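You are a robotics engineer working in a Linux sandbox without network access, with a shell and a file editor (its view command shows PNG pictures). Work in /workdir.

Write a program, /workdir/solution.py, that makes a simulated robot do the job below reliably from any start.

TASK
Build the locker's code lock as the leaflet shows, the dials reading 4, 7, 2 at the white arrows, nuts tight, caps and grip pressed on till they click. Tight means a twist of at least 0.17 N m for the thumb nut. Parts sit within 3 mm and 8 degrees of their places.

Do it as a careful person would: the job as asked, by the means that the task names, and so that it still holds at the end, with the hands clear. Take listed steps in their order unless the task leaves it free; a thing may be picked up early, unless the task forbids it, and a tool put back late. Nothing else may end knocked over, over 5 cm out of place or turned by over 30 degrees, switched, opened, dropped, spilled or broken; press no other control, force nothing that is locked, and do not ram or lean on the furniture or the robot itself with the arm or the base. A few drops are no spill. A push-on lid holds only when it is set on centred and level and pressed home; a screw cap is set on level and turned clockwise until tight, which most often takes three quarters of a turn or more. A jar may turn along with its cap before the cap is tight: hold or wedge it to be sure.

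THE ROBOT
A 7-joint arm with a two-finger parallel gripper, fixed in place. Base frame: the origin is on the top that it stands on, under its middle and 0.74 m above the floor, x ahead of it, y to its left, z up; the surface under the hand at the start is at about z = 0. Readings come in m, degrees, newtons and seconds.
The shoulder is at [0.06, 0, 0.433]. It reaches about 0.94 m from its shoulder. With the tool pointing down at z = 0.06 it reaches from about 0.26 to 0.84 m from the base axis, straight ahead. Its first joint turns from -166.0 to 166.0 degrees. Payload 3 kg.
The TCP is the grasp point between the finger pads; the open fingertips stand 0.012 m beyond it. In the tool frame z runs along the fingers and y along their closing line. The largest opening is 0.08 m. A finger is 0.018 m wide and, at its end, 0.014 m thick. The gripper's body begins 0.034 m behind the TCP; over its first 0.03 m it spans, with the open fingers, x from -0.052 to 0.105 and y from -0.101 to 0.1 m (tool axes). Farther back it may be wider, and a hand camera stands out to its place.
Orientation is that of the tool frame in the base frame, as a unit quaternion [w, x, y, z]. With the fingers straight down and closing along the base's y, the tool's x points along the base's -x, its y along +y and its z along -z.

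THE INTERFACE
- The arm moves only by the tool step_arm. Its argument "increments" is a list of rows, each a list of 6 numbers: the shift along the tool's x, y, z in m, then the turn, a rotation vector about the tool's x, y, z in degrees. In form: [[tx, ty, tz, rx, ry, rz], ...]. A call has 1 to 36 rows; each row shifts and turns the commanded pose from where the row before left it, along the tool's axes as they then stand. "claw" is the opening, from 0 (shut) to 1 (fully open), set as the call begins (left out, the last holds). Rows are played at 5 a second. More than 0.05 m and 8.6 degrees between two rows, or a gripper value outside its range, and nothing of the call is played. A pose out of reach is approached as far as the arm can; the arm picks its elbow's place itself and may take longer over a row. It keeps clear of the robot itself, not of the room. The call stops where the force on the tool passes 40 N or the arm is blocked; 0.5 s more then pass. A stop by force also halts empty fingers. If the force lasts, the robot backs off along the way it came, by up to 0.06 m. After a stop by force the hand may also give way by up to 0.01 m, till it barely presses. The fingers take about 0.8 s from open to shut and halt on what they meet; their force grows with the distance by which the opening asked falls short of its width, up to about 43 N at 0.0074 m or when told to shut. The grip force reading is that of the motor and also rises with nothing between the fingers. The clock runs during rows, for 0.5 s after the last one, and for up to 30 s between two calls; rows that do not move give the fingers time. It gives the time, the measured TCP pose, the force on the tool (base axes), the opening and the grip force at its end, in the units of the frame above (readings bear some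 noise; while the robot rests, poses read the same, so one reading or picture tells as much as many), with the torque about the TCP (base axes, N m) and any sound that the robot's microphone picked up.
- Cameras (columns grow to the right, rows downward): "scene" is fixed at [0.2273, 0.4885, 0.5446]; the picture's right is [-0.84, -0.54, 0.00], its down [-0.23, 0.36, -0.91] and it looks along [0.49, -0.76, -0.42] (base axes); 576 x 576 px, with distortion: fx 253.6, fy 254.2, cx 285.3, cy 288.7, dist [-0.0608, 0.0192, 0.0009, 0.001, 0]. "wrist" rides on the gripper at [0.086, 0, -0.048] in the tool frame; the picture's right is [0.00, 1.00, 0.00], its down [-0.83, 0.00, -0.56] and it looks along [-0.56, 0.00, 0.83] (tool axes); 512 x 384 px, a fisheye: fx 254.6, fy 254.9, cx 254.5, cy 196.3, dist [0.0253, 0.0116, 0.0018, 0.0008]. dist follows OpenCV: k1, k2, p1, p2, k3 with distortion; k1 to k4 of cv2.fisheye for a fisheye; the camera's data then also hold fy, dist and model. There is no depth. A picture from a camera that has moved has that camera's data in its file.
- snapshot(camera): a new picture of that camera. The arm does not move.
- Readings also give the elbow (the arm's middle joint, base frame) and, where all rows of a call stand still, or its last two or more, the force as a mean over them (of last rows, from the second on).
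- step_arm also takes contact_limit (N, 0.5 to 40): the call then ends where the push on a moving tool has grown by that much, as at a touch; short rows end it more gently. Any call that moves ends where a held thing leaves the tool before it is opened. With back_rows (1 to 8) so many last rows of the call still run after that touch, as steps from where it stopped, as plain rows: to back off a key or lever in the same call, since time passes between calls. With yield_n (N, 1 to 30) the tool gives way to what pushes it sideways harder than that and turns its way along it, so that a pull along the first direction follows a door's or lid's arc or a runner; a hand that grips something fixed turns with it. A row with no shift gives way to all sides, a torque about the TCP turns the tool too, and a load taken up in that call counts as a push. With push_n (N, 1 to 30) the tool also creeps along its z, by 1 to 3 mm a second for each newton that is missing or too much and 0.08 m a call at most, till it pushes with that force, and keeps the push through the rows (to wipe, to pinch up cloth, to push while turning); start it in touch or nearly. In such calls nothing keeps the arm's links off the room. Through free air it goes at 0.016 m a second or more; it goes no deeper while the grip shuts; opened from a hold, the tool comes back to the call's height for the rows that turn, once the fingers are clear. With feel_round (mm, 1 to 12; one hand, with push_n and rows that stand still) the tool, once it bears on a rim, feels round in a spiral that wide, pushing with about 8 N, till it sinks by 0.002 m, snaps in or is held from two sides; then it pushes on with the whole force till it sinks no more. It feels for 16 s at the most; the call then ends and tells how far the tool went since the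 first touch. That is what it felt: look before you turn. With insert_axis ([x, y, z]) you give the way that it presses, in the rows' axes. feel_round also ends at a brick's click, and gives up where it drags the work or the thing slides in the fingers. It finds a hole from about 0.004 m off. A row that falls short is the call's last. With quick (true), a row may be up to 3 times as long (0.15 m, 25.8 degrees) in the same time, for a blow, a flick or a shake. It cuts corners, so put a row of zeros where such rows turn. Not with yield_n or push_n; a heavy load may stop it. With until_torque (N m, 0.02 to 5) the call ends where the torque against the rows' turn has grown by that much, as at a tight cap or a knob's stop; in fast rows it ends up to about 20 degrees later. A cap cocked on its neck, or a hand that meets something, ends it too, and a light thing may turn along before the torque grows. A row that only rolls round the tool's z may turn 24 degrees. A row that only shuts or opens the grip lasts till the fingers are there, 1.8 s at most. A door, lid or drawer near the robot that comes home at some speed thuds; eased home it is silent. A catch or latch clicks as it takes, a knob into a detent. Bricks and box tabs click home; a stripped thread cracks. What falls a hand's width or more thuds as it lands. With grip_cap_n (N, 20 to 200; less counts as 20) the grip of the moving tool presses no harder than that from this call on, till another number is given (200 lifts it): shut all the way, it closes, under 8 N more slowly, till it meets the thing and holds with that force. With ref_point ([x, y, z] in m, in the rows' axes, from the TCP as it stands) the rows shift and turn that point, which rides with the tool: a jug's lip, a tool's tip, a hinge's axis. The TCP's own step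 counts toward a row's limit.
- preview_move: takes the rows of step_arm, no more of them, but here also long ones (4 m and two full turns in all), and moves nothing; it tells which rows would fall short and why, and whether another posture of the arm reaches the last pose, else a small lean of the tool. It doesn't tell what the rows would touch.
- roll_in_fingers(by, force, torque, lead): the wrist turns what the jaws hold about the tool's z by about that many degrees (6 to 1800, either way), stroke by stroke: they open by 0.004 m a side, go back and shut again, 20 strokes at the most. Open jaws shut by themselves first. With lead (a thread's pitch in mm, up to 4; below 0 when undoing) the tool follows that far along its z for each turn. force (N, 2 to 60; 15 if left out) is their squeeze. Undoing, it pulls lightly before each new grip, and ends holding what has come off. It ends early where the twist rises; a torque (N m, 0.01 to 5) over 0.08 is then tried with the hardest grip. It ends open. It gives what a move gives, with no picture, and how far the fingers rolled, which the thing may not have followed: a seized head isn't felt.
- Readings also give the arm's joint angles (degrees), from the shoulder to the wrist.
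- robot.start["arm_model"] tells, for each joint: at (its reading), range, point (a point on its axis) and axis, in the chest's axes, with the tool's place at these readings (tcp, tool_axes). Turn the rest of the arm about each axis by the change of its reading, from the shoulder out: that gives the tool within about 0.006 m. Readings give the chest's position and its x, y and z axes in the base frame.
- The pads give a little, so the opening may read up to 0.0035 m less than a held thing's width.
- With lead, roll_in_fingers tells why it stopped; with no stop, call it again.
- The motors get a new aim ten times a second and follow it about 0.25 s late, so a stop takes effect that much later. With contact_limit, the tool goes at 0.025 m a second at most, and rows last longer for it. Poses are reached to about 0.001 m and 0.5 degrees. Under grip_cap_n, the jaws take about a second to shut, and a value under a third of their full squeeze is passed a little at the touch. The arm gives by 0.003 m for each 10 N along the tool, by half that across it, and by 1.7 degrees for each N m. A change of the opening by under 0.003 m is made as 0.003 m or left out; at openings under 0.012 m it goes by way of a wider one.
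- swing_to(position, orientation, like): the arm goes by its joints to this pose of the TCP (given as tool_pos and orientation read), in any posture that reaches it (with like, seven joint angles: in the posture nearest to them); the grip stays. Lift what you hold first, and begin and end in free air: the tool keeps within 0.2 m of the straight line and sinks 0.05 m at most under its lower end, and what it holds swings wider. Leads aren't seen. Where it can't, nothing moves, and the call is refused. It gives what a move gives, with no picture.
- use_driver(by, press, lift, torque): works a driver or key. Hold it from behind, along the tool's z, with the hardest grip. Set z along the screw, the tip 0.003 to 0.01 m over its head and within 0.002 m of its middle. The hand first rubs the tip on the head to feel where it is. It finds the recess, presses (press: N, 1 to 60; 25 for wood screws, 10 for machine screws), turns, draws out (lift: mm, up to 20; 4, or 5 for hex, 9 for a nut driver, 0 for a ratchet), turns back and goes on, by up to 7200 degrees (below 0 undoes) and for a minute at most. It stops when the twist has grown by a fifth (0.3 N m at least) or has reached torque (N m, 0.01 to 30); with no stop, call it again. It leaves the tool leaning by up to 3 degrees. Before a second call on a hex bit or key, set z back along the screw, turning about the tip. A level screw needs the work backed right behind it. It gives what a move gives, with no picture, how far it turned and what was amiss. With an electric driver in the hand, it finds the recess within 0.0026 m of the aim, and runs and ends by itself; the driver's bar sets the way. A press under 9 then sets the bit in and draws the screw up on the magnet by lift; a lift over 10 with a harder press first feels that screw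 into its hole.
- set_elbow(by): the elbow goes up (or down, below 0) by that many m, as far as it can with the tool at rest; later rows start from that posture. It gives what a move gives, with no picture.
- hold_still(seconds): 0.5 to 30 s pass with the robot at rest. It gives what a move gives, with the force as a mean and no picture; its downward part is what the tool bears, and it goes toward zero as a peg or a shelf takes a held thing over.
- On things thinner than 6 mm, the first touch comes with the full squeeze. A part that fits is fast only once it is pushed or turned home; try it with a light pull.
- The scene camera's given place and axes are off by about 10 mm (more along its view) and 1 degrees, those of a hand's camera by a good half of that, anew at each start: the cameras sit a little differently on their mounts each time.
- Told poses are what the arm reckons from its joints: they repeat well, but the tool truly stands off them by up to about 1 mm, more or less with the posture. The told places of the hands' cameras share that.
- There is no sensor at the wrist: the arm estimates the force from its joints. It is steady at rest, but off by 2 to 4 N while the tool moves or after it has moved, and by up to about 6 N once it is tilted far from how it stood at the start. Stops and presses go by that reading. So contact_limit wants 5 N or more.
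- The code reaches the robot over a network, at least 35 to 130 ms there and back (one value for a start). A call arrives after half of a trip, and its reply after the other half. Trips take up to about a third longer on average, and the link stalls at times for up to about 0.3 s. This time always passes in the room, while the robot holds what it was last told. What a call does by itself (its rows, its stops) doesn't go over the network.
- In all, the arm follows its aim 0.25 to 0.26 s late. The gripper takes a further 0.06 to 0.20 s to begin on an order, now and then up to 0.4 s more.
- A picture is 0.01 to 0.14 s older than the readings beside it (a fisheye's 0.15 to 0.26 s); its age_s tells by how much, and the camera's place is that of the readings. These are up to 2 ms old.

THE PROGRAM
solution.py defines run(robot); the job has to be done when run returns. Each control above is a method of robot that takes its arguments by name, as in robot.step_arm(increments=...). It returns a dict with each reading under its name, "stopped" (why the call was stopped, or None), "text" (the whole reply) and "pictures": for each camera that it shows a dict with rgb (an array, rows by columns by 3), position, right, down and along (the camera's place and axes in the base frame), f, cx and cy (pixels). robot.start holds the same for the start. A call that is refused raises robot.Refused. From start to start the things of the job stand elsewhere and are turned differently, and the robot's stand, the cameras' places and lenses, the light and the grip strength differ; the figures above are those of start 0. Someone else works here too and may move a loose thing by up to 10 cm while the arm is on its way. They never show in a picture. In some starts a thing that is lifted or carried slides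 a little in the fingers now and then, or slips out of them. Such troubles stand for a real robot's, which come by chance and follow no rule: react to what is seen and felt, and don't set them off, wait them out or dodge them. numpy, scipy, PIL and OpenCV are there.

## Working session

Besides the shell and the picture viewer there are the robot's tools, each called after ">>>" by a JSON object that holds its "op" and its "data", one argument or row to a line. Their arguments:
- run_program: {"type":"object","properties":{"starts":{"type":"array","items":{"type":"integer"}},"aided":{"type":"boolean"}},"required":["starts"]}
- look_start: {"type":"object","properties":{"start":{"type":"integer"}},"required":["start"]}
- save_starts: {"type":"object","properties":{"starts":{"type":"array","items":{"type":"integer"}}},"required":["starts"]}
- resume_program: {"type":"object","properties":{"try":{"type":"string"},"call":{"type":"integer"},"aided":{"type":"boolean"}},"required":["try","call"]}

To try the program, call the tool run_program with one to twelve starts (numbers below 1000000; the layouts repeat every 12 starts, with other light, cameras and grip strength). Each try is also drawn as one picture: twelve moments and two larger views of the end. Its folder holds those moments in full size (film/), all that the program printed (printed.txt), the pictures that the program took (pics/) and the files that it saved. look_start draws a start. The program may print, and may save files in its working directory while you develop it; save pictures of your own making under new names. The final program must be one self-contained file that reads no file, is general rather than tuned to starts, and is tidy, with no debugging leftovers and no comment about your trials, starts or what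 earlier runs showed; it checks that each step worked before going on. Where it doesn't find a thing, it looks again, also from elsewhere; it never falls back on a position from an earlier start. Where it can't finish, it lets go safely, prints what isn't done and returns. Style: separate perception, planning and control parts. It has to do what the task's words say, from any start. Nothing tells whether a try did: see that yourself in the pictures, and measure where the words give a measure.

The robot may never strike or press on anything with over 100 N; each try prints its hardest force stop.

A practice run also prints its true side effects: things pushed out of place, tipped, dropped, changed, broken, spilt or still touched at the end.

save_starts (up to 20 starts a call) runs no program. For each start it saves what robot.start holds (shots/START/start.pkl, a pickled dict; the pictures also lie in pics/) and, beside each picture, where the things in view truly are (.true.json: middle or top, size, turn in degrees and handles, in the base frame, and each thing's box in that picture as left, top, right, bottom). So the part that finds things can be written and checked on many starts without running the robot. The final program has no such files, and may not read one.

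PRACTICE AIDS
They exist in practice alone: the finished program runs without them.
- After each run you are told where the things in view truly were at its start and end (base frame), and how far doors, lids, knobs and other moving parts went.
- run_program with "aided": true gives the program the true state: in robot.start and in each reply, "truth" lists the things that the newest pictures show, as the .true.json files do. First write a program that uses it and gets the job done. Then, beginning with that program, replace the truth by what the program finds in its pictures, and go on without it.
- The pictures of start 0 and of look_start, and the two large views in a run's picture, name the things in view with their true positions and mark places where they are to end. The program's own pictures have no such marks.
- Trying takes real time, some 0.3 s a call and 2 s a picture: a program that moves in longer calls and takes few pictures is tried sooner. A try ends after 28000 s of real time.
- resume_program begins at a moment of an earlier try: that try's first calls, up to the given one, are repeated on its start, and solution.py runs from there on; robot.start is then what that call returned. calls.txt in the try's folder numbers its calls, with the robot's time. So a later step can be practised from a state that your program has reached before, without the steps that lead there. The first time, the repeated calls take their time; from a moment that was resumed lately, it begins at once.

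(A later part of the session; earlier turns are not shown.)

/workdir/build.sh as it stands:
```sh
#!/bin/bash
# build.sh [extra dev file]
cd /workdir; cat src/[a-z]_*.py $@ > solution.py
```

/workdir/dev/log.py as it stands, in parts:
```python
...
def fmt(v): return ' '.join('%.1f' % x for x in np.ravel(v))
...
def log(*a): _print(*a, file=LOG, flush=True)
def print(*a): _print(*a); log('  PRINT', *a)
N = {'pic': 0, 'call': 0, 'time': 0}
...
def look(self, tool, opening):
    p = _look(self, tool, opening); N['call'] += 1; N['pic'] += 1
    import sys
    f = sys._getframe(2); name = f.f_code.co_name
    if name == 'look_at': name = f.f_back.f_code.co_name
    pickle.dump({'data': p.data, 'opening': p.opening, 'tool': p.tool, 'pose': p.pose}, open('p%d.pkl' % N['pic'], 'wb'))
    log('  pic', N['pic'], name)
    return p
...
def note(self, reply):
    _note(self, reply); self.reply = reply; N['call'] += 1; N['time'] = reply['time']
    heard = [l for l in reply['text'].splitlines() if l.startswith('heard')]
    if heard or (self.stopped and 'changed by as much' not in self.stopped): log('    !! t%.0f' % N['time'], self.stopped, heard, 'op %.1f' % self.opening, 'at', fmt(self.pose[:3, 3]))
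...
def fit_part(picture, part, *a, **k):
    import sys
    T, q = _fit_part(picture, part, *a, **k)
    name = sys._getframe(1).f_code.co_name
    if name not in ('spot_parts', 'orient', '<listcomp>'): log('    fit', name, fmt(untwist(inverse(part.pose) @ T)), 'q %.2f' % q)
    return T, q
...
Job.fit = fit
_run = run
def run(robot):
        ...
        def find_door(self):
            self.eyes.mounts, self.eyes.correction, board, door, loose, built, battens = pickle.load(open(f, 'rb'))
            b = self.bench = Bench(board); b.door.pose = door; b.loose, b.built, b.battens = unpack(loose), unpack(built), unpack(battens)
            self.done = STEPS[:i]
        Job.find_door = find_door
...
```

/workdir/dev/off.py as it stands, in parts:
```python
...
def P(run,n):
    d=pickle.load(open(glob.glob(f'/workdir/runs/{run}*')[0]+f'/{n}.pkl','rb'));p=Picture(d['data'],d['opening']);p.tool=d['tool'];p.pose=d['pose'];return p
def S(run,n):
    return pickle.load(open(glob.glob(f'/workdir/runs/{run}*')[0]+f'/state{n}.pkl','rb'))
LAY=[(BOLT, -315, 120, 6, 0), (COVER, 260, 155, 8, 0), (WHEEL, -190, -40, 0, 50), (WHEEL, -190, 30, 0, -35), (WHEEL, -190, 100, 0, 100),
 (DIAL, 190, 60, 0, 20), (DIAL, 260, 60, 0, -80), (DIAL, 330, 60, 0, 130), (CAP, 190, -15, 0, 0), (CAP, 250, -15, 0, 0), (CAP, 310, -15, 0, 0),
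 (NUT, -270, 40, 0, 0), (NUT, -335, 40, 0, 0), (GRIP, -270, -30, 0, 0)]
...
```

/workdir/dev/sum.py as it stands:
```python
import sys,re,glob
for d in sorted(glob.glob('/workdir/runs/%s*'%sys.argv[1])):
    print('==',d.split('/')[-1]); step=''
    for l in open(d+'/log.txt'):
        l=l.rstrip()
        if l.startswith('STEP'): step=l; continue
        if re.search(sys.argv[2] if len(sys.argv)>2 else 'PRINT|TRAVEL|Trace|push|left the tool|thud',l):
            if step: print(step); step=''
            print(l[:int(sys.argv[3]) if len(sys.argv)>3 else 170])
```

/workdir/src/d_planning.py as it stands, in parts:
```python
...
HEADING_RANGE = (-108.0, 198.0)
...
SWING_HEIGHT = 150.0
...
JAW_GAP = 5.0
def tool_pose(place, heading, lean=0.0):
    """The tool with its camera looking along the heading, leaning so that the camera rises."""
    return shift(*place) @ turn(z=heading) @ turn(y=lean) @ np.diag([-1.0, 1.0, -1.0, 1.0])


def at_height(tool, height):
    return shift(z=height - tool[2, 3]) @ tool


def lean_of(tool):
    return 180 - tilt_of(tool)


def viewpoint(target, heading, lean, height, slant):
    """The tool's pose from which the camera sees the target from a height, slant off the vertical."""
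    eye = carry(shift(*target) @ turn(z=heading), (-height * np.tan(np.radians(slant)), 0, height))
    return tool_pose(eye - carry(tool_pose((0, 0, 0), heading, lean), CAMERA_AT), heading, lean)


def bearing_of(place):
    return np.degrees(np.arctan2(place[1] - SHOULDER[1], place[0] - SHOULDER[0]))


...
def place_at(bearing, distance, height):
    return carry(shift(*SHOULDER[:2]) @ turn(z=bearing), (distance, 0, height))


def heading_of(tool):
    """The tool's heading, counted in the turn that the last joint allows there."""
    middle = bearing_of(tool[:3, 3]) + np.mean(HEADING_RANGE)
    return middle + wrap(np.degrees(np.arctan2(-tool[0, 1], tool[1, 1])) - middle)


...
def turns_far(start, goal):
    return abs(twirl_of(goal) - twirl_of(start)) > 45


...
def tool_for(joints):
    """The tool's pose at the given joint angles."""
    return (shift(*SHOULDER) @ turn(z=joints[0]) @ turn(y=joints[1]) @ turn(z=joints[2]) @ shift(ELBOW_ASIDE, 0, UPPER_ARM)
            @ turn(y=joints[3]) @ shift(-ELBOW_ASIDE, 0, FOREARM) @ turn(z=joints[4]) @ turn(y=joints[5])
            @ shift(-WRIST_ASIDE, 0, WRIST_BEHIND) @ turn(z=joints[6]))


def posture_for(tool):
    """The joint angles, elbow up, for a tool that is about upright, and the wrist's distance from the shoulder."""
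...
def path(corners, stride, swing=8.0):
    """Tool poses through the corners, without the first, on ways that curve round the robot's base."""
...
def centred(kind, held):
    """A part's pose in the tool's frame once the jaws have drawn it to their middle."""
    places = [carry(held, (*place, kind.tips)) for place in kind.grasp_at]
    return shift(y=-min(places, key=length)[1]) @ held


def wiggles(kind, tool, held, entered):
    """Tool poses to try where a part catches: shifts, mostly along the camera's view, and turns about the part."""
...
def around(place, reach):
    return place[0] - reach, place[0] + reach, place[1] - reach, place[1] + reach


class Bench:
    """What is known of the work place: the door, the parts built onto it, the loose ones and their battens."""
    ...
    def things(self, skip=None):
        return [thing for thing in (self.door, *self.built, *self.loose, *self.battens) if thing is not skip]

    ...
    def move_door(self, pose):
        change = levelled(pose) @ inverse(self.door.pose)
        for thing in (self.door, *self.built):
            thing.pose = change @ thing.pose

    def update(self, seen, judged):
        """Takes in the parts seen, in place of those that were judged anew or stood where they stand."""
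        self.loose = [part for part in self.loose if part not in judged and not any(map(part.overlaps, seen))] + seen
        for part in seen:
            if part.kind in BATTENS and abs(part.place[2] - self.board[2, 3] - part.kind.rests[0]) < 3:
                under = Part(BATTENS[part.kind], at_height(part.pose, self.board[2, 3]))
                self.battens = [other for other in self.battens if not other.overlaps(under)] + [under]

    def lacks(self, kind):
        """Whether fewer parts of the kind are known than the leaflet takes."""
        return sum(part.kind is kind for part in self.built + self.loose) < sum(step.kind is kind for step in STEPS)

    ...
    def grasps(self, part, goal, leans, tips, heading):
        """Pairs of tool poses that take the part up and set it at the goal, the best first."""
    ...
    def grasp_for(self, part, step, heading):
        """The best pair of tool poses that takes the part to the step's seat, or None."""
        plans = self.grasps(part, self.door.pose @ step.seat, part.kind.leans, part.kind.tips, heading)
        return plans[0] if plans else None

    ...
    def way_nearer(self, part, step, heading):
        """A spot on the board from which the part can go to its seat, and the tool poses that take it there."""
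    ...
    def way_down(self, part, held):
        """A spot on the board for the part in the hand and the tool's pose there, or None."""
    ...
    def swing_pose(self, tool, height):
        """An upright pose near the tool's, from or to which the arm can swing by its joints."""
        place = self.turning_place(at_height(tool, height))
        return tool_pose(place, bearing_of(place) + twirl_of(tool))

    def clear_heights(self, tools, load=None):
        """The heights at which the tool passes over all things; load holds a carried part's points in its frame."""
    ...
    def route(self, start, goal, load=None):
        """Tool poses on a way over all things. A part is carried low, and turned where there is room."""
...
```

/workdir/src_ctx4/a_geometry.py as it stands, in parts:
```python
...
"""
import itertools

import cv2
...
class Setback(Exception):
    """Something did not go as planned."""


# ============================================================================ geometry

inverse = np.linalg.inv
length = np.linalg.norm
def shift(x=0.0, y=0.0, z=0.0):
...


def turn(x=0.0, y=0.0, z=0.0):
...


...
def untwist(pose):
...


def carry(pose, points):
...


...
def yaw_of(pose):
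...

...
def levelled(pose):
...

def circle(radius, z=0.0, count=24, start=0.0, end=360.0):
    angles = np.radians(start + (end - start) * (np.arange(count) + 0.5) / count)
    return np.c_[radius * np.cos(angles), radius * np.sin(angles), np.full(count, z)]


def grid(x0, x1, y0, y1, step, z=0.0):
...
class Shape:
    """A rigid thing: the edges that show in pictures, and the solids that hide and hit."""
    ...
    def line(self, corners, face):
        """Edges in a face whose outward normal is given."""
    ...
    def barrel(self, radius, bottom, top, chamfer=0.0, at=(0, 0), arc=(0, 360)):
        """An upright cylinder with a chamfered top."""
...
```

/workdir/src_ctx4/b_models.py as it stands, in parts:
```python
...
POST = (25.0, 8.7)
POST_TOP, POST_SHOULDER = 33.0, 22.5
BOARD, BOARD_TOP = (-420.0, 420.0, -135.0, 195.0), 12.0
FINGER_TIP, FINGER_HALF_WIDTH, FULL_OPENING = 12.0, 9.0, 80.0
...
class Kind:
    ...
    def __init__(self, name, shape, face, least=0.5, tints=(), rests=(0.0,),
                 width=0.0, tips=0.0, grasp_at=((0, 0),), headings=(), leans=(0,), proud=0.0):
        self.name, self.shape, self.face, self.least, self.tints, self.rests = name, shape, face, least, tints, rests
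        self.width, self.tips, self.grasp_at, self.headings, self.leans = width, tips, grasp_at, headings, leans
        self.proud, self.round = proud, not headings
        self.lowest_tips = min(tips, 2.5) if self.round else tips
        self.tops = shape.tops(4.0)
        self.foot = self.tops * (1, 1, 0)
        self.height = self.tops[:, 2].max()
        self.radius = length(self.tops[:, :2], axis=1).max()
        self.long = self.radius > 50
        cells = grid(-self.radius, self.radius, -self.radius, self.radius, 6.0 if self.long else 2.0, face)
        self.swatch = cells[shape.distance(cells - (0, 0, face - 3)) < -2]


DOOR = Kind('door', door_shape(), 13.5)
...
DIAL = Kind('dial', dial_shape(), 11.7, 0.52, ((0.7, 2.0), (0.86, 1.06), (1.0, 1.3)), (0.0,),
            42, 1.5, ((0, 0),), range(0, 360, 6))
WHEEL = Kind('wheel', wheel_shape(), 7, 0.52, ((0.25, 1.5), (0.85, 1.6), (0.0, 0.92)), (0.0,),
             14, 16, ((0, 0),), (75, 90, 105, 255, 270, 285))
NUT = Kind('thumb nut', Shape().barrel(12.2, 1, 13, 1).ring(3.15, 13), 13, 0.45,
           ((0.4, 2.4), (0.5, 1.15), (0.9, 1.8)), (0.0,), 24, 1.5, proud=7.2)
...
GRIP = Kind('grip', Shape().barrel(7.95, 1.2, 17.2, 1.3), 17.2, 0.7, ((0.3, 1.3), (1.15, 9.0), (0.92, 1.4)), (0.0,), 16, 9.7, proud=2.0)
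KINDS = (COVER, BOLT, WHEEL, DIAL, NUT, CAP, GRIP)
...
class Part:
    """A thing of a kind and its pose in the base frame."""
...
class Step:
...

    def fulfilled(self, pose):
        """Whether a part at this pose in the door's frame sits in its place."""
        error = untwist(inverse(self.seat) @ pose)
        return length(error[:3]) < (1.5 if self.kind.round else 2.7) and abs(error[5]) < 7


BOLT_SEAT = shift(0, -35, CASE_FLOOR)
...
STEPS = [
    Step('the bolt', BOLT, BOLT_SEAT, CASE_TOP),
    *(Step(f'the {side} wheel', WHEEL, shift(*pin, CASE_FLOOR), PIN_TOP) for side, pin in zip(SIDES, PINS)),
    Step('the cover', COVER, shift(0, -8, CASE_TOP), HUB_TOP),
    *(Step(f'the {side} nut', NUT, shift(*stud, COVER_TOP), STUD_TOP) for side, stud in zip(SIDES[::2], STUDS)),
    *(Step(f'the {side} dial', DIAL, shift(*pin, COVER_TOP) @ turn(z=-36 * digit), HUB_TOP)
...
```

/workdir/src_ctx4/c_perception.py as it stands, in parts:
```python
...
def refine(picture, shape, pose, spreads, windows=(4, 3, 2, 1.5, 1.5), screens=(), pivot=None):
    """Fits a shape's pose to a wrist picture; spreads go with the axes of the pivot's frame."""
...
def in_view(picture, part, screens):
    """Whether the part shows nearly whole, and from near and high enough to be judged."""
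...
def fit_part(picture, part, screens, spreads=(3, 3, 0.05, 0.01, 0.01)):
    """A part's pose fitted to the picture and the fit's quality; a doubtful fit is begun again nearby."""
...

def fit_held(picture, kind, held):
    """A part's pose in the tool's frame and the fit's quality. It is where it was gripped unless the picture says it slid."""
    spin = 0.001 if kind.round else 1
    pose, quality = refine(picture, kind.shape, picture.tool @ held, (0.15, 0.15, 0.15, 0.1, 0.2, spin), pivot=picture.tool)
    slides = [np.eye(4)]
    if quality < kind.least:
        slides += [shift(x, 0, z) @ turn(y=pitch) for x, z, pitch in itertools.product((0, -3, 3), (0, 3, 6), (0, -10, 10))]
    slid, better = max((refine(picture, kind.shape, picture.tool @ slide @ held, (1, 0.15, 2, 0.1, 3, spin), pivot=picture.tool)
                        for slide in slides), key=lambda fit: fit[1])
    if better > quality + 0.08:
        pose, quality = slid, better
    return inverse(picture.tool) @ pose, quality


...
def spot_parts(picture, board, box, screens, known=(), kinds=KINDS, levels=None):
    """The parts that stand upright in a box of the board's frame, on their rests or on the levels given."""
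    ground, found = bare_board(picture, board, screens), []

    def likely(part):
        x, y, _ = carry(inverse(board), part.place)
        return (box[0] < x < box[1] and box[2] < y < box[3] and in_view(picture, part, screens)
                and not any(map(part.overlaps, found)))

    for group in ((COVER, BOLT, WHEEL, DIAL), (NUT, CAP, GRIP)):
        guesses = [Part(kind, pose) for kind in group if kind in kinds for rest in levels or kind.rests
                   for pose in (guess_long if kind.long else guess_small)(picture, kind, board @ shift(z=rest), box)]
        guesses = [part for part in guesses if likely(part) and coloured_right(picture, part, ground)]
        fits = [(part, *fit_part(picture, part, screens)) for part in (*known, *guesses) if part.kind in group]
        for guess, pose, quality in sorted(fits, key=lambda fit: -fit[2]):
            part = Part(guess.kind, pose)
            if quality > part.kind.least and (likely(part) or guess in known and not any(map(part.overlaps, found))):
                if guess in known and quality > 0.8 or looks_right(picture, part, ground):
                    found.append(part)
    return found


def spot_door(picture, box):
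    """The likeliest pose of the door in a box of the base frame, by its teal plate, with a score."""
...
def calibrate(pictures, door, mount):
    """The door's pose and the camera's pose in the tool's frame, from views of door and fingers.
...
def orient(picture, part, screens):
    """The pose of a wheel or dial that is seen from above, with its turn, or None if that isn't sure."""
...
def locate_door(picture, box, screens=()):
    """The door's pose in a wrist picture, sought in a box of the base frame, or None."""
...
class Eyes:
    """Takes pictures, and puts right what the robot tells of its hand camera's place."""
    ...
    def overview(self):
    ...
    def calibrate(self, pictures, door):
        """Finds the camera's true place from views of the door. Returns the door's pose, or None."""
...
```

```bash
cd /workdir && cat > src/e_arm.py <<'E'
# ============================================================================ control

TOUCH, NUDGE = 6.0, 12.0
PRESSES = (18.0, 30.0)
NUT_TWIST, NUT_STROKE, NUT_PITCH = 0.17, 200.0, 1.0


class Arm:
    """Moves the tool through poses and keeps the latest readings."""

    def __init__(self, robot):
        self.robot = robot
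        self.heard = ''
        self.note(robot.start)

    def note(self, reply):
        w, x, y, z = reply['orientation']
        self.pose = shift(*(1000 * np.array(reply['tool_pos'])))
        self.pose[:3, :3] = Rotation.from_quat([x, y, z, w]).as_matrix()
        self.joints = np.array(reply['joint angles'], float)
        self.opening = 1000 * reply['opening']
        self.torque = reply['torque'][2]
        self.stopped = reply['stopped']
        self.heard += ' '.join(line for line in reply['text'].splitlines() if line.startswith('heard'))

    def call(self, control, **arguments):
        try:
            self.note(getattr(self.robot, control)(**arguments))
        except self.robot.Refused as refusal:
            raise Setback(f'the robot refused a move: {refusal}') from refusal

    @property
    def skew(self):
        """How far the upper arm or the forearm has rolled out of the arm's usual posture."""
        return abs(self.joints[[2, 4]]).max()

    def off(self, goal):
        return length(self.pose[:3, 3] - goal[:3, 3])

    def follow(self, poses, **options):
        """Plays the poses, one a row. Tells whether the arm went through without a stop."""
        for first in range(0, max(len(poses) - 1, 1), 35):
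            chain = [self.pose, *poses[first:first + 36]]
            steps = [untwist(inverse(before) @ after).round(4) for before, after in zip(chain, chain[1:])]
            self.call('step_arm', increments=[(step / (1000, 1000, 1000, 1, 1, 1)).tolist() for step in steps], **options)
            if self.stopped:
                return False
        return True

    def move(self, *goals, stride=35.0, rest=1, **options):
        """Goes through the goals, by at most stride a row."""
        return self.follow(path([self.pose, *goals], stride) + [goals[-1]] * rest, **options)

    def travel(self, *goals, **options):
        """Goes through free air and comes to rest at the last goal, the elbow up."""
        self.move(*goals, rest=4, **options)
        if not self.stopped and 20 < abs(self.joints[2]) and self.skew < 80:
            self.call('set_elbow', by=0.2)
        if not self.stopped and 1.5 < self.off(goals[-1]) < 15:
            self.move(goals[-1], rest=4)
        if self.stopped or self.off(goals[-1]) > 3:
            raise Setback(self.stopped or 'the arm fell short')

    def swing(self, goal):
        """Goes by the joints, and so into the arm's usual posture; a skewed arm goes in stages."""
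        start, (end, _) = self.joints, posture_for(goal)
        count = 1 + int(self.skew / 50)
        for stage in range(1, count + 1):
            joints = start + (end - start) * stage / count
            tool = goal if stage == count else tool_for(joints)
            x, y, z, w = Rotation.from_matrix(tool[:3, :3]).as_quat()
            self.call('swing_to', position=(tool[:3, 3] / 1000).tolist(), orientation=[w, x, y, z], like=joints.tolist())
            if self.stopped:
                raise Setback(self.stopped)

    def lower(self, goal, above):
        """Lines up over the goal and goes down to it till the tool meets something. Returns the height left."""
        for height, stride in ((above + 4, 10), (above, 2.5)):
            if not self.move(shift(z=height) @ goal, stride=stride):
                raise Setback(self.stopped)
        return self.sink(goal, TOUCH)

    def sink(self, goal, limit):
        self.move(goal, stride=3, contact_limit=limit)
        return self.pose[2, 3] - goal[2, 3]

    def rise(self, height):
        self.move(shift(z=height) @ self.pose, stride=8)

    def push(self, force, **options):
        """Presses straight down with a force."""
        down = carry(inverse(self.pose), self.pose[:3, 3] - (0, 0, 1))
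        self.follow([self.pose] * 12, push_n=force, insert_axis=down.tolist(), **options)

    def roll(self, tool, start, end, pace, **options):
        """Rolls about the axis of the tool's pose given, clockwise for rising angles, by pace a row."""
        angles = np.linspace(start, end, 1 + int(np.ceil(abs(end - start) / pace)))
        return self.follow([tool @ turn(z=angle) for angle in (*angles, end)], **options)

    def mean_torque(self):
        """The torque about the upright, as a mean of several readings at rest."""
        readings = []
        for _ in range(10):
            self.call('hold_still', seconds=0.5)
            readings.append(self.torque)
        return np.mean(readings)

    def jaws(self, opening):
        self.follow([self.pose] * 5, claw=min(opening / FULL_OPENING, 1.0))


E
cat > src/f_job.py <<'E'
class Job:
    """Goes through the leaflet's steps, checking each one and mending what goes wrong."""

    def __init__(self, robot):
        self.arm, self.eyes = Arm(robot), Eyes(robot)
        self.bench = None
        self.part = None
        self.held = None
        self.seated = {}
        self.fast = set()
        self.done = []

    # ------------------------------------------------------------------ moving and looking

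    def load(self):
        return None if self.held is None else carry(self.held, self.part.kind.foot)

    def withdraw(self):
        """Rises straight up till the hand and what it holds are clear of all things."""
        arm = self.arm
        height = self.bench.clear_heights([arm.pose], self.load())[0]
        arm.move(at_height(arm.pose, max(height, arm.pose[2, 3])), stride=12)

    def swing_round(self, goal):
        """Takes the empty hand up and swings it to a pose near the goal."""
        arm, bench = self.arm, self.bench
        height = SWING_HEIGHT + 1.5 * max(arm.skew - 60, 0)
        arm.move(*bench.route(arm.pose, bench.swing_pose(arm.pose, max(height, arm.pose[2, 3]))))
        if arm.stopped or arm.pose[2, 3] < height - 10:
            self.withdraw()
            arm.travel(at_height(arm.pose, height))
        arm.swing(bench.swing_pose(goal, max(height, goal[2, 3])))

    def go(self, goal, **options):
        """Travels to the goal over all things, with whatever is in the hand."""
        arm = self.arm
        try:
            if self.held is None and (arm.skew > 40 or turns_far(arm.pose, goal)):
                self.swing_round(goal)
            arm.travel(*self.bench.route(arm.pose, goal, self.load()), **options)
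        except Setback:
            if self.held is None:
                self.bench.failed.append(goal)
            raise

    def look(self):
        return self.eyes.look(self.arm.pose, self.arm.opening)

    def look_at(self, target, height, slants, swing=0.0):
        """A picture of the target, taken with the empty hand wide open."""
        for rise in (0, 40, -25):
            views = self.bench.views(target, height + rise, slants, heading_of(self.arm.pose) + swing)
            if views:
                self.go(views[0], claw=1.0)
                return self.look()
        raise Setback('there is no place to look from')

    def find_door(self):
        """Finds the door from afar, then calibrates the hand's camera on it."""
        arm = self.arm
        rough, _ = spot_door(self.eyes.overview(), (100, 900, -700, 700))
        places = [rough[:3, 3], *(place_at(bearing, 480, 0) for bearing in (0, 50, -50))]
        for place, swing in itertools.product(places, (0, 60)):
            arm.travel(at_height(arm.pose, 340), claw=1.0)
            arm.swing(at_height(viewpoint(place, bearing_of(place) + swing, 15, 300, 5), 340))
            door = locate_door(self.look(), around(place, 300))
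            if door is None:
                continue
            self.bench = Bench(door)
            arm.swing(self.bench.swing_pose(tool_pose(door[:3, 3], heading_of(arm.pose)), 2 * SWING_HEIGHT))
            views = [view for x, heading in ((-100, 90), (100, 90), (0, 180), (100, 270), (-100, 270), (0, 0))
                     for view in self.bench.views(carry(door, (x, 0, 20)), 170, (22, 14, 35), yaw_of(door) + heading)[:1]]
            pictures = []
            for view in sorted(views, key=heading_of):
                self.go(view)
                pictures.append(self.look())
            door = self.eyes.calibrate(pictures, door)
            if door is not None:
                self.bench = Bench(door)
                return
        raise Setback('the door was not found')

    def find_door_again(self):
        """Finds the door, with all that is built onto it, after it has been shifted."""
        bench = self.bench
        built = [(part.kind.shape, inverse(bench.door.pose) @ part.pose) for part in bench.built]
        for swing in (0, 120, -120):
            picture = self.look_at(bench.door.place, 250, (14, 24, 0), swing)
            door = locate_door(picture, around(bench.door.place, 300), built)
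            if door is not None:
                bench.move_door(at_height(door, bench.door.place[2]))
                return

    def review(self, picture, box):
        """Brings the list of loose parts up to date with what a picture shows in a box of the board's frame."""
        bench = self.bench
        screens = bench.screens()
        judged = [part for part in bench.loose if in_view(picture, part, screens)]
        bench.update(spot_parts(picture, bench.board, box, screens, judged), judged)

    def survey(self, kinds):
        """Looks over the board, and again from elsewhere, till all parts of the kinds are known."""
        bench = self.bench
        rounds = ((250, 0, grid(-280, 280, 30, 30, 280)), (190, 180, grid(-340, 340, -55, 115, 170)))
        for height, swing, spots in rounds:
            targets = list(carry(bench.board, spots))
            while targets and any(map(bench.lacks, kinds)):
                targets.sort(key=lambda target: length(target - self.arm.pose[:3, 3]))
                with contextlib.suppress(Setback):
                    self.review(self.look_at(targets.pop(0), height, (24, 14, 35), swing), np.array(BOARD) + (-20, 20, -20, 20))

    def inspect(self, part):
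        """Looks at a part from straight above; returns it as it is found there."""
        bench, kind = self.bench, part.kind
        for swing in (0, 120):
            picture = self.look_at(part.place, 170 if kind.long else 125, (0, 8, -8, 16, -16, 25), swing)
            self.review(picture, around(carry(inverse(bench.board), part.place), 60 + kind.radius))
            part = next((other for other in bench.loose if other.kind is kind and length(other.place - part.place) < 15), None)
            if part is None:
                raise Setback(f'the {kind.name} is no longer where it was seen')
            pose = orient(picture, part, bench.screens()) if kind in (WHEEL, DIAL) else part.pose
            if pose is not None:
                part.pose = pose
                return part
        raise Setback(f'the turn of the {kind.name} could not be read')

    def see_door(self, picture, seat, screens=()):
        """Brings the door's pose up to date, most exactly at a seat; the screens may hide some of it."""
        bench = self.bench
        pose, quality = refine(picture, DOOR.shape, bench.door.pose, (0.4, 0.4, 0.15, 0.05, 0.05, 0.2), (7, 5, 4, 3, 2, 1.5, 1.5),
                               bench.screens(bench.door) + list(screens), bench.door.pose @ seat)
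        if quality < 0.55:
            raise DoorMoved('the door is not where it was')
        bench.move_door(levelled(pose @ seat) @ inverse(seat))

    # ------------------------------------------------------------------ handling

    def close_on(self, part, tool):
        """Lowers the open jaws over a part and shuts them."""
        arm, kind = self.arm, part.kind
        if arm.lower(tool, kind.height - kind.lowest_tips + 2) > 2.5 and arm.sink(tool, TOUCH) > 2.5 or arm.off(tool) > 4:
            self.bench.failed.append(tool)
            raise Setback(f'the fingers met something beside the {kind.name}')
        if arm.stopped:
            arm.rise(1)
        arm.jaws(0)

    def hover(self, part, tool):
        """Takes the open jaws to just over a grasp of a part. Returns a picture from there."""
        kind = part.kind
        self.go(shift(z=kind.height - kind.lowest_tips + 10) @ tool, claw=(kind.width + 2 * JAW_GAP) / FULL_OPENING)
        return self.look()

    def grasp(self, part, tool):
        """Takes a loose part with the tool at this pose, after a last look at it."""
        kind, picture = part.kind, self.hover(part, tool)
        pose, quality = fit_standing(picture, part, self.bench)
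        if quality < kind.least - 0.1 or length(pose[:2, 3] - part.place[:2]) > 5:
            raise Setback(f'the {kind.name} has been moved')
        tool, part.pose = pose @ inverse(part.pose) @ tool, pose
        self.close_on(part, tool)
        self.bench.loose.remove(part)
        self.part, self.held = part, centred(kind, inverse(self.arm.pose) @ pose)
        self.check_grip(kind)

    def check_grip(self, kind):
        if not -4 < self.arm.opening - kind.width < 2:
            raise Setback(f'the {kind.name} is not in the fingers as it should be')

    def see_held(self, picture):
        """Measures how the part sits in the fingers."""
        kind = self.part.kind
        self.check_grip(kind)
        held, quality = fit_held(picture, kind, self.held)
        if quality < kind.least - 0.15:
            raise Setback(f'the {kind.name} has shifted in the fingers')
        self.held = held

    def let_go(self):
        """Opens the jaws a little and lifts them clear."""
        self.arm.jaws(self.arm.opening + 9)
        self.held = None
        self.withdraw()

    def set_down(self, spot, tool):
        """Puts the part in the hand on a spot of the board."""
        part = self.part
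        self.go(shift(z=14) @ tool)
        self.check_grip(part.kind)
        self.arm.lower(shift(z=-3) @ tool, 8)
        part.pose = at_height(levelled(self.arm.pose @ self.held), spot[2, 3])
        self.bench.loose.append(part)
        self.let_go()
        return part

    def pick_up(self, step):
        """Takes a part for the step, by way of a handier spot if need be. Returns the tool's pose at the seat."""
        bench, kind = self.bench, step.kind
        self.survey([kind])
        parts = [part for part in bench.loose if part.kind is kind]
        if not parts:
            raise Setback(f'no {kind.name} was found')
        part = self.inspect(min(parts, key=lambda part: length(part.place - bench.door.place)))
        if bench.grasp_for(part, step, heading_of(self.arm.pose)) is None:
            way = bench.way_nearer(part, step, heading_of(self.arm.pose))
            if way is None:
                raise Setback(f'the {kind.name} lies where it cannot be taken')
            spot, up, down = way
            self.grasp(part, up)
            part = self.inspect(self.set_down(spot, down))
        plan = bench.grasp_for(part, step, heading_of(self.arm.pose))
        if plan is None:
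            raise Setback(f'there is no way to take the {kind.name} to its seat')
        self.grasp(part, plan[0])
        return plan[1]

    # ------------------------------------------------------------------ placing

    def seat_of(self, step):
        """Where the step's part belongs; the grip goes with the bolt, which has some play."""
        if step.kind is GRIP:
            return self.seated[STEPS[0]].pose @ inverse(BOLT_SEAT) @ step.seat
        return self.bench.door.pose @ step.seat

    def aim(self, step, tool):
        """Holds the part over its seat and looks. Returns the tool's pose with the part seated."""
        self.go(shift(z=step.rise + 14) @ tool)
        picture = self.look()
        self.see_held(picture)
        in_hand = [(step.kind.shape, picture.tool @ self.held)]
        self.see_door(picture, step.seat, in_hand)
        if step.kind is GRIP:
            bolt = self.seated[STEPS[0]]
            bolt.pose = fit_post(picture, self.bench.door.pose @ BOLT_SEAT, self.bench.screens(bolt) + in_hand)
        goal = self.seat_of(step)
        if not step.kind.round:
            tool = turn(z=yaw_of(goal) - yaw_of(tool @ self.held)) @ tool
        return shift(*(goal[:3, 3] - (tool @ self.held)[:3, 3])) @ tool

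    def insert(self, step, tool):
        """Lowers the part into its place, feeling about where it catches. Tells whether it went in."""
        arm, kind = self.arm, step.kind
        deep = shift(z=-2) @ tool
        left = arm.lower(deep, step.rise + 4) - 2
        for _ in range(3):
            if left > kind.proud + 1.5:
                left = arm.sink(deep, NUDGE) - 2
            if left <= kind.proud + 1.5:
                return True
            for trial in wiggles(kind, deep, self.held, left < step.rise - 1.4):
                arm.move(at_height(trial, arm.pose[2, 3] + 2), stride=3)
                now = arm.sink(trial, TOUCH) - 2
                self.check_grip(kind)
                if now < left - 1.2:
                    deep, left = trial, now
                    break
            else:
                break
        if left > kind.proud + 1.5:
            arm.move(at_height(deep, arm.pose[2, 3] + 1), stride=3)
            arm.push(NUDGE, feel_round=4)
        return arm.pose[2, 3] - tool[2, 3] <= kind.proud + 1.5

    def straighten(self, pose, goal):
        """Turns the wheel or dial in the jaws on its pin, from a pose to the goal's heading."""
        pin = shift(*pose[:3, 3])
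        self.arm.move(pin @ turn(z=yaw_of(goal) - yaw_of(pose)) @ inverse(pin) @ self.arm.pose, rest=3)

    def place(self, step):
        """Takes a part and sets it on its seat."""
        kind, tool = step.kind, self.pick_up(step)
        for _ in range(2):
            tool = self.aim(step, tool)
            if self.insert(step, tool):
                break
        else:
            raise Setback(f'{step.name} would not go in')
        self.check_grip(kind)
        if kind in (WHEEL, DIAL):
            self.straighten(self.arm.pose @ self.held, self.seat_of(step))
        self.part.pose = self.seat_of(step)
        self.seated[step] = self.part
        self.bench.built.append(self.part)
        self.let_go()

    # ------------------------------------------------------------------ fastening

    def screw_on(self, step):
        """Runs the nut down its stud, stroke by stroke, and tightens it. Tells whether the twist was enough."""
        arm, nut, half = self.arm, self.seated[step], NUT_STROKE / 2

        def grasp_pose():
            place = carry(self.seat_of(step), (0, 0, NUT.tips + FINGER_TIP + 1.5))
            return tool_pose(place, bearing_of(place) + np.mean(HEADING_RANGE))

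        self.see_door(self.hover(nut, shift(z=NUT.proud) @ grasp_pose()), step.seat)
        tool = grasp_pose()
        self.close_on(nut, shift(z=2) @ tool)
        self.check_grip(NUT)
        angle, left = 0, NUT.proud
        while left > -2:
            here = shift(z=max(left - 5, 0)) @ tool
            if not arm.roll(here, angle, half, 16 if left > 1.5 else 8, until_torque=NUT_TWIST + 0.05):
                arm.roll(arm.pose, 0, 20, 5)
                holding = arm.mean_torque()
                arm.jaws(NUT.width + 2 * JAW_GAP)
                twist = abs(holding - arm.mean_torque())
                if twist > NUT_TWIST + 0.03:
                    print(f'{step.name} is tightened with {twist:.2f} N m')
                    return True
            arm.jaws(NUT.width + 2 * JAW_GAP)
            reached = untwist(inverse(here) @ arm.pose)[5]
            left -= NUT_PITCH * max(reached - angle, 45) / 360
            angle = -half
            arm.roll(here, reached, angle, 20)
            arm.jaws(0)
            self.check_grip(NUT)
        arm.jaws(NUT.width + 2 * JAW_GAP)
        return False

    def press_on(self, step):
        """Presses a cap or the grip home with the shut fingertips. Tells whether it clicked."""
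        arm, kind = self.arm, step.kind
        over = tool_pose(carry(self.seat_of(step), (0, 0, kind.face + FINGER_TIP)), heading_of(arm.pose))
        self.go(shift(z=12) @ over, claw=0.0)
        arm.lower(shift(z=-2) @ over, kind.proud + 5)
        for force in PRESSES:
            if 'snap' not in arm.heard:
                arm.push(force)
        if 'snap' not in arm.heard:
            arm.move(shift(z=-8) @ arm.pose, stride=0.7)
        arm.rise(6)
        return 'snap' in arm.heard

    # ------------------------------------------------------------------ checking

    def see_seated(self, step, swing):
        """The pose in which the step's part is seen to sit, or None."""
        bench, kind, part = self.bench, step.kind, self.seated[step]
        picture = self.look_at(part.place, 170 if kind.long else 125, (30, 22, 38) if kind.round else (0, 8, 16), swing)
        self.see_door(picture, step.seat)
        spreads = (1 if kind is GRIP else 0.3,) * 2 + (3, 0.01, 0.01) if kind.round else (2, 2, 0.3, 0.01, 0.01)
        pose, quality = max((fit_part(picture, Part(kind, shift(z=lift) @ self.seat_of(step)), bench.screens(part), spreads)
                             for lift in {0, kind.proud / 2, kind.proud}), key=lambda fit: fit[1])
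        if quality < kind.least - 0.1:
            return None
        return orient(picture, Part(kind, pose), bench.screens(part)) if kind in (WHEEL, DIAL) else pose

    def trim(self, step):
        """Takes hold of a seated wheel or dial and turns it to its place."""
        part = self.seated[step]
        plans = self.bench.grasps(part, self.seat_of(step), part.kind.leans, part.kind.tips, heading_of(self.arm.pose))
        if plans:
            tool = inverse(self.bench.door.pose) @ plans[0][0]
            self.see_door(self.hover(part, shift(z=10) @ plans[0][0]), step.seat)
            self.close_on(part, self.bench.door.pose @ tool)
            self.straighten(part.pose, self.seat_of(step))
            self.let_go()

    def confirm(self, step):
        """Checks by eye, from other sides too, that the part sits in its place, and mends it if not."""
        part, kind, seen = self.seated[step], step.kind, []
        for swing in (0, 120, -120):
            pose = self.see_seated(step, swing)
            if pose is None:
                continue
            error = untwist(inverse(self.seat_of(step)) @ pose)
            if kind in (WHEEL, DIAL) and length(error[:3]) < 2.5 and 3.5 < abs(error[5]) < 15 and not seen:
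                part.pose = self.seat_of(step) @ turn(z=error[5])
                self.trim(step)
            elif step.fulfilled(error):
                part.pose = pose
                return
            seen.append(pose)
        if kind.round and seen:
            self.fast.discard(step)
        elif len(seen) > 1 or not seen and self.lies_loose(step):
            self.unseat(step, seen)
        raise Setback(f'{step.name} is not seen in its place')

    def lies_loose(self, step):
        """Whether a part that was set on its seat is found elsewhere."""
        bench, part = self.bench, self.seated[step]
        bench.built.remove(part)
        self.survey([part.kind])
        found = not bench.lacks(part.kind)
        bench.built.append(part)
        return found

    def unseat(self, step, poses):
        """Counts a part as loose again, at the last of the poses in which it was seen."""
        self.bench.built.remove(self.seated.pop(step))
        self.bench.loose += [Part(step.kind, pose) for pose in poses[-1:]]
        self.fast.discard(step)

    # ------------------------------------------------------------------ the whole job

    def fit(self, step):
        """Carries a step through from wherever it stands."""
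        if step not in self.seated:
            self.arm.heard = ''
            self.place(step)
        if step.kind.round and step not in self.fast:
            fast = self.screw_on(step) if step.kind is NUT else 'snap' in self.arm.heard or self.press_on(step)
            self.withdraw()
            if not fast:
                raise Setback(f'{step.name} is not fast yet')
            self.fast.add(step)
        self.confirm(step)

    def free_hand(self):
        """Sets down what the hand holds and lifts it clear."""
        arm = self.arm
        if self.held is not None and arm.opening > 5:
            self.withdraw()
            way = self.bench.way_down(self.part, self.held)
            if way is None:
                raise Setback(f'there is no room to set the {self.part.kind.name} down')
            self.set_down(*way)
        elif arm.opening > 5 and arm.gripping:
            self.let_go()
        self.held = None
        self.withdraw()

    def persist(self, step):
        """Tries a step several times over. Tells whether it is done."""
        setback = None
        for _ in range(ATTEMPTS):
            try:
                if setback is not None:
                    self.free_hand()
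                if isinstance(setback, DoorMoved):
                    self.find_door_again()
                self.fit(step)
                return True
            except Setback as trouble:
                setback = trouble
                print(f'{step.name}: {trouble}')
        return False

    def build(self):
        self.find_door()
        self.survey(KINDS)
        for step in STEPS[len(self.done):]:
            if not self.persist(step):
                return
            self.done.append(step)
        for step in STEPS:
            if step.kind is DIAL and not self.persist(step):
                self.done.remove(step)

    def finish(self):
        """Lets go safely, takes the hand clear and tells how the job stands."""
        if self.bench is not None:
            for _ in range(3):
                with contextlib.suppress(Setback):
                    self.free_hand()
                    self.go(self.bench.swing_pose(self.arm.pose, SWING_HEIGHT + 50))
                    break
        missing = [step.name for step in STEPS if step not in self.done]
        print('Not done: ' + ', '.join(missing) if missing else 'The lock is built.')


def run(robot):
    job = Job(robot)
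    try:
        job.build()
    except Setback as setback:
        print(setback)
    job.finish()
E
python3 - <<'E'
import re
def sub(p,a,b):
    s=open(p).read(); assert a in s,(p,a); open(p,'w').write(s.replace(a,b))
sub('src/a_geometry.py','import itertools\n','import contextlib\nimport itertools\n')
sub('src/a_geometry.py','''    """Something did not go as planned."""
''','''    """Something did not go as planned."""


class DoorMoved(Setback):
    """The door is not where it was last seen."""
''')
sub('src/b_models.py','''    def fulfilled(self, pose):
        """Whether a part at this pose in the door's frame sits in its place."""
        error = untwist(inverse(self.seat) @ pose)
        return''','''    def fulfilled(self, error):
        """Whether a part that is shifted and turned from its seat by so much sits in its place."""
        return''')
sub('src/e_arm.py',"PRESSES =","ATTEMPTS = 8\nPRESSES =")
sub('src/e_arm.py',"        self.torque =","        self.gripping = reply['gripper_force'] > 10\n        self.torque =")
sub('src/c_perception.py','''def fit_held(''','''def fit_standing(picture, part, screens, board):
    """A part's pose and the fit's quality in a slanted picture, which tells its height; a long part may lie on battens or not."""
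    poses = [part.pose] + [at_height(part.pose, board[2, 3] + rest) for rest in part.kind.rests if part.kind.long]
    return max((fit_part(picture, Part(part.kind, pose), screens, (0.25, 0.25, 2, 0.01, 0.01)) for pose in poses),
               key=lambda fit: fit[1])


def fit_post(picture, bolt, screens):
    """The pose of the bolt under the cover, by the top of its post; where that is unclear, the pose given."""
    post = Shape(0.6).barrel(3.5, POST_SHOULDER, POST_TOP, 1, POST)
    pose, quality = max((refine(picture, post, bolt @ shift(y=slide), (1, 1.5, 0.01, 0.001, 0.001, 0.001), screens=screens)
                         for slide in (-2, 0, 2)), key=lambda fit: fit[1])
    return pose if quality > 0.45 and length(pose[:3, 3] - bolt[:3, 3]) < 4 else bolt


def fit_held(''')
sub('src/f_job.py','fit_standing(picture, part, self.bench)','fit_standing(picture, part, self.bench.screens(), self.bench.board)')
# at_height is geometry
s=open('src/d_planning.py').read(); a=s.index('def at_height'); b=s.index('def lean_of'); f=s[a:b]; open('src/d_planning.py','w').write(s[:a]+s[b:])
sub('src/a_geometry.py','def circle(',f.replace('tool','pose')+'def circle(')
sub('src/c_perception.py',"for guess, pose, quality in sorted(fits, key=lambda fit: -fit[2]):","for guess, pose, quality in sorted(fits, key=lambda fit: -fit[2] - 0.05 * (fit[0] in known)):")
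E
python3 - <<'E'
p='/workdir/dev/log.py'; s=open(p).read()
s=s.replace("""    if name == 'look_at': name = f.f_back.f_code.co_name""","""    if name in ('look_at', 'hover'): name = f.f_back.f_code.co_name""")
s=s.replace("""    log('  pic', N['pic'], name)""","""    log('  pic', N['pic'], name, 'c%d' % N['call'], 'J', ' '.join('%.0f' % j for j in N.get('J', ())))""")
s=s.replace("""N['time'] = reply['time']""","""N['time'] = reply['time']; N['J'] = reply['joint angles']""")
s=s.replace("""if name not in ('spot_parts', 'orient', '<listcomp>'): log('    fit', name,""","""if name == '<genexpr>': name = sys._getframe(2).f_code.co_name
    if name not in ('spot_parts', 'orient', '<listcomp>'): log('    fit', name,""")
s=s.replace("""            self.done = STEPS[:i]""","""            self.done = STEPS[:i]; self.seated = dict(zip(STEPS, b.built)); self.fast = {s for s in self.done if s.kind.round}""")
s=s.replace("""_run = run""","""_post = fit_post
def fit_post(picture, bolt, screens):
    T = _post(picture, bolt, screens); log('    post', fmt(untwist(inverse(bolt) @ T))); return T
_roll = Arm.roll
def roll(self, tool, start, end, pace, **o):
    r = _roll(self, tool, start, end, pace, **o)
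    if end > start: log('    roll %.0f>%.0f' % (start, end), fmt(untwist(inverse(tool) @ self.pose)), 'F', fmt(self.reply['wrist_force']), 'T %.2f' % self.torque, 'op %.1f' % self.opening, 'J', ' '.join('%.0f' % j for j in self.joints))
    return r
Arm.roll = roll
_mt = Arm.mean_torque
def mean_torque(self):
    r = _mt(self); log('    torque %.3f' % r); return r
Arm.mean_torque = mean_torque
_swing = Arm.swing
def swing(self, goal):
    j = self.joints; _swing(self, goal)
    if abs(j[[2, 4]]).max() > 60 or self.skew > 15 or self.off(goal) > 3: log('    SWING from', fmt(j), 'to', fmt(self.joints), 'off %.1f' % self.off(goal))
Arm.swing = swing
_run = run""")
open(p,'w').write(s)
E
./build.sh dev/log.py && python3 -c "import ast;ast.parse(open('solution.py').read())" && python3 dev/plan.py
```

```text
0 2s bolt:lean16; right nut:stage24(r818 h139 tip24)
1 3s cover:lean8; right nut:stage24(r833 h168 tip24); right dial:stage8(r216 h162 tip-8); grip:stage14(r788 h-18 tip-14)
2 2s right cap:stage8(r235 h25 tip8)
3 3s bolt:lean8; cover:lean8; left nut:stage14(r780 h48 tip-14); right nut:stage32(r844 h169 tip32); right dial:stage8(r217 h178 tip-8); grip:stage14(r798 h-2 tip-14)
4 2s bolt:lean16; right nut:stage24(r817 h138 tip24); right cap:stage8(r234 h10 tip8)
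5 2s bolt:lean16; right nut:stage32(r826 h138 tip32)
6 2s 
7 4s cover:lean16; middle dial:stage14(r778 h-37 tip-14); right dial:stage32(r846 h187 tip32); right cap:stage14(r809 h-11 tip-14)
8 3s bolt:lean16; left nut:stage8(r780 h114 tip8); right nut:stage32(r845 h174 tip32); right dial:stage14(r187 h176 tip-14); grip:stage14(r791 h-11 tip-14)
9 3s right nut:stage8(r787 h-57 tip-8); right cap:stage8(r219 h18 tip8)
10 3s middle cap:stage8(r234 h25 tip8); right cap:stage8(r220 h-20 tip8)
11 2s bolt:lean8; right nut:stage14(r791 h-57 tip-14); right cap:stage16(r214 h14 tip16)
```

>>> {"op": "run_program", "data": {
  "starts": [28,32]
}}

```text
start 28: the program ran to its end; ended at 1704 s after 577 calls; force stops 0; side effects: none; picture: runs/026_start28/film.png
truly, at the start (base frame, m): small locker door middle [0.273, 0.442, 0.042], turned -91.0 degrees; lock bolt middle [0.398, 0.755, 0.035], turned -91.0 degrees; lock cover middle [0.423, 0.179, 0.024], turned -91.0 degrees; notched wheel middle [0.236, 0.632, 0.029], turned -41.0 degrees; number dial middle [0.33, 0.251, 0.018], turned -71.0 degrees; notched wheel middle [0.306, 0.631, 0.029], turned -126.0 degrees; number dial middle [0.329, 0.181, 0.018], turned -171.0 degrees; notched wheel middle [0.376, 0.63, 0.029], turned 9.0 degrees; number dial middle [0.328, 0.111, 0.018], turned 39.0 degrees; dial cap middle [0.255, 0.252, 0.019], turned -91.0 degrees; dial cap middle [0.255, 0.192, 0.019], turned -91.0 degrees; dial cap middle [0.254, 0.132, 0.019], turned -91.0 degrees; thumb nut middle [0.317, 0.711, 0.019], turned -91.0 degrees; thumb nut middle [0.318, 0.776, 0.019], turned -91.0 degrees; bolt grip middle [0.247, 0.712, 0.021], turned -91.0 degrees; code lock leaflet middle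 [0.59, 0.45, 0.133], turned -90.0 degrees
truly, at the end (base frame, m): small locker door middle [0.273, 0.441, 0.042], turned -91.0 degrees; lock bolt middle [0.238, 0.442, 0.046], turned -91.0 degrees; lock cover middle [0.266, 0.441, 0.046], turned -91.0 degrees; notched wheel middle [0.275, 0.441, 0.046], turned -91.0 degrees; number dial middle [0.33, 0.251, 0.018], turned -71.0 degrees; notched wheel middle [0.276, 0.491, 0.046], turned -92.0 degrees; number dial middle [0.329, 0.181, 0.018], turned -171.0 degrees; notched wheel middle [0.275, 0.391, 0.046], turned -91.0 degrees; number dial middle [0.328, 0.111, 0.018], turned 39.0 degrees; dial cap middle [0.255, 0.252, 0.019], turned -91.0 degrees; dial cap middle [0.255, 0.192, 0.019], turned -91.0 degrees; dial cap middle [0.254, 0.132, 0.019], turned -91.0 degrees; thumb nut middle [0.317, 0.711, 0.019], turned -91.0 degrees; thumb nut middle [0.318, 0.776, 0.019], turned -91.0 degrees; bolt grip middle [0.247, 0.712, 0.021], turned -91.0 degrees; cream work board middle [0.303, 0.441, 0.01], turned -91.0 degrees
solution.py:615: RuntimeWarning: Mean of empty slice.
  shown = unhidden(picture, carry(part.pose, part.kind.swatch), screens).mean()
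  ret = ret.dtype.type(ret / rcount)
the left nut: no thumb nut was found
the left nut: no thumb nut was found
the left nut: no thumb nut was found
the left nut: no thumb nut was found
the left nut: no thumb nut was found
the left nut: no thumb nut was found
the left nut: no thumb nut was found
the left nut: no thumb nut was found
Not done: the left nut, the right nut, the left dial, the middle dial, the right dial, the left cap, the middle cap, the right cap, the grip

start 32: the program ran to its end; ended at 1627 s after 568 calls; force stops 0; side effects: none; picture: runs/026_start32/film.png
truly, at the start (base frame, m): small locker door middle [0.559, 0.154, 0.042], turned -177.0 degrees; lock bolt middle [0.88, 0.051, 0.035], turned -177.0 degrees; lock cover middle [0.308, -0.016, 0.024], turned -177.0 degrees; notched wheel middle [0.746, 0.204, 0.029], turned -127.0 degrees; number dial middle [0.372, 0.082, 0.018], turned -157.0 degrees; notched wheel middle [0.75, 0.134, 0.029], turned 148.0 degrees; number dial middle [0.303, 0.078, 0.018], turned 103.0 degrees; notched wheel middle [0.754, 0.065, 0.029], turned -77.0 degrees; number dial middle [0.233, 0.074, 0.018], turned -47.0 degrees; dial cap middle [0.368, 0.157, 0.019], turned -177.0 degrees; dial cap middle [0.308, 0.154, 0.019], turned -177.0 degrees; dial cap middle [0.248, 0.15, 0.019], turned -177.0 degrees; thumb nut middle [0.83, 0.129, 0.019], turned -177.0 degrees; thumb nut middle [0.895, 0.133, 0.019], turned -177.0 degrees; bolt grip middle [0.826, 0.199, 0.021], turned -177.0 degrees; cream work board middle [0.56, 0.124, 0.01], turned -177.0 degrees
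truly, at the end (base frame, m): small locker door middle [0.559, 0.153, 0.042], turned -177.0 degrees; lock bolt middle [0.557, 0.188, 0.046], turned -176.0 degrees; lock cover middle [0.558, 0.162, 0.046], turned -177.0 degrees; notched wheel middle [0.559, 0.151, 0.046], turned -180.0 degrees; number dial middle [0.372, 0.082, 0.018], turned -157.0 degrees; notched wheel middle [0.609, 0.154, 0.046], turned -178.0 degrees; number dial middle [0.303, 0.078, 0.018], turned 103.0 degrees; notched wheel middle [0.509, 0.148, 0.046], turned -174.0 degrees; number dial middle [0.233, 0.074, 0.018], turned -47.0 degrees; dial cap middle [0.368, 0.157, 0.019], turned -177.0 degrees; dial cap middle [0.308, 0.154, 0.019], turned -177.0 degrees; dial cap middle [0.248, 0.15, 0.019], turned -177.0 degrees; thumb nut middle [0.83, 0.129, 0.019], turned -177.0 degrees; thumb nut middle [0.895, 0.133, 0.019], turned -177.0 degrees; bolt grip middle [0.826, 0.199, 0.021], turned -177.0 degrees; cream work board middle [0.56, 0.124, 0.01], turned -177.0 degrees
solution.py:615: RuntimeWarning: Mean of empty slice.
  shown = unhidden(picture, carry(part.pose, part.kind.swatch), screens).mean()
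  ret = ret.dtype.type(ret / rcount)
the left nut: no thumb nut was found
the left nut: no thumb nut was found
the left nut: no thumb nut was found
the left nut: no thumb nut was found
the left nut: no thumb nut was found
the left nut: no thumb nut was found
the left nut: no thumb nut was found
the left nut: no thumb nut was found
Not done: the left nut, the right nut, the left dial, the middle dial, the right dial, the left cap, the middle cap, the right cap, the grip
```

```bash
cd /workdir && sed -i 's/shape.distance(cells - (0, 0, face - 3)) < -2/shape.distance(cells - (0, 0, face - 4)) < -2/' src/b_models.py && cat > dev/surv.py <<'E'
exec(open('/workdir/dev/off.py').read())
import re
print({k.name:len(k.swatch) for k in KINDS})
for d in sorted(glob.glob('/workdir/runs/%s*'%sys.argv[1])):
    run=d.split('/')[-1]; txt=open(d+'/log.txt').read().split('STEP 0')[0]
    _,corr,board,door,*_=S(run,0); b=Bench(board); t=time.time(); out=[]
    for n in re.findall(r'pic (\d+) survey',txt):
        p=P(run,'p'+n); f=spot_parts(p,board,np.array(BOARD)+(-20,20,-20,20),b.screens()); ghosts=[]; good=''
        for q in f:
            x,y,z=carry(inverse(board),q.place)
            m=[k for k,X,Y,Z,a in LAY if k is q.kind and np.hypot(X-x,Y-y)<5]
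            if m: good+=q.kind.name[0]
            else: ghosts.append('%s(%.0f %.0f %.0f)'%(q.kind.name,x,y,z))
        miss=[k.name+'%d'%X for k,X,Y,Z,a in LAY if in_view(p,Part(k,board@shift(X,Y,Z)),b.screens()) and not any(q.kind is k and length(q.place-carry(board,(X,Y,Z)))<8 for q in f)]
        out.append('%s:%d%s%s'%(n,len(good),' GHOST%s'%ghosts if ghosts else '',' MISS%s'%miss if miss else ''))
    print(run,'%.0fs'%(time.time()-t),' '.join(out))
E
python3 dev/surv.py 023; python3 dev/sum.py 026 'TRAVEL|SWING|Trace|left the' 200; grep STEP runs/026_start32/log.txt | head -7
```

```text
{'cover': 324, 'bolt': 34, 'wheel': 172, 'dial': 280, 'thumb nut': 81, 'cap': 47, 'grip': 25}
023_start28 23s 8:2 9:7 10:6 11:6 GHOST['dial(181 61 0)'] MISS['dial190']
023_start30 23s 8:5 9:7 10:6 11:4 GHOST['dial(182 61 0)']
023_start31 16s 8:0 9:7 10:7
023_start32 16s 8:0 9:7 10:7
023_start35 18s 8:3 9:7 10:7
023_start37 17s 8:0 9:7 10:7
== 026_start28
== 026_start32
STEP 0 the bolt call~68 t 190.1
STEP 1 the left wheel call~104 t 260.5
STEP 2 the middle wheel call~138 t 323.3
STEP 3 the right wheel call~159 t 363.0
STEP 4 the cover call~181 t 407.4
STEP 5 the left nut call~201 t 447.7
STEP 5 the left nut call~245 t 603.6
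```

```bash
cd /workdir && ./build.sh dev/log.py && grep -n " 447.[678] s" runs/026_start32/calls.txt; grep "STEP 5" runs/026_start28/log.txt | head -1; echo /workdir/runs/026_start32/state5.pkl > dev/resume.txt; sed -n 195,203p runs/026_start32/calls.txt
```

```text
200:200 447.7 s step_arm
201:201 447.7 s snapshot
STEP 5 the left nut call~183 t 431.4
195 438.2 s step_arm
196 439.4 s step_arm
197 442.0 s step_arm
198 443.7 s step_arm
199 445.3 s step_arm
200 447.7 s step_arm
201 447.7 s snapshot
202 450.4 s step_arm
203 450.5 s snapshot
```

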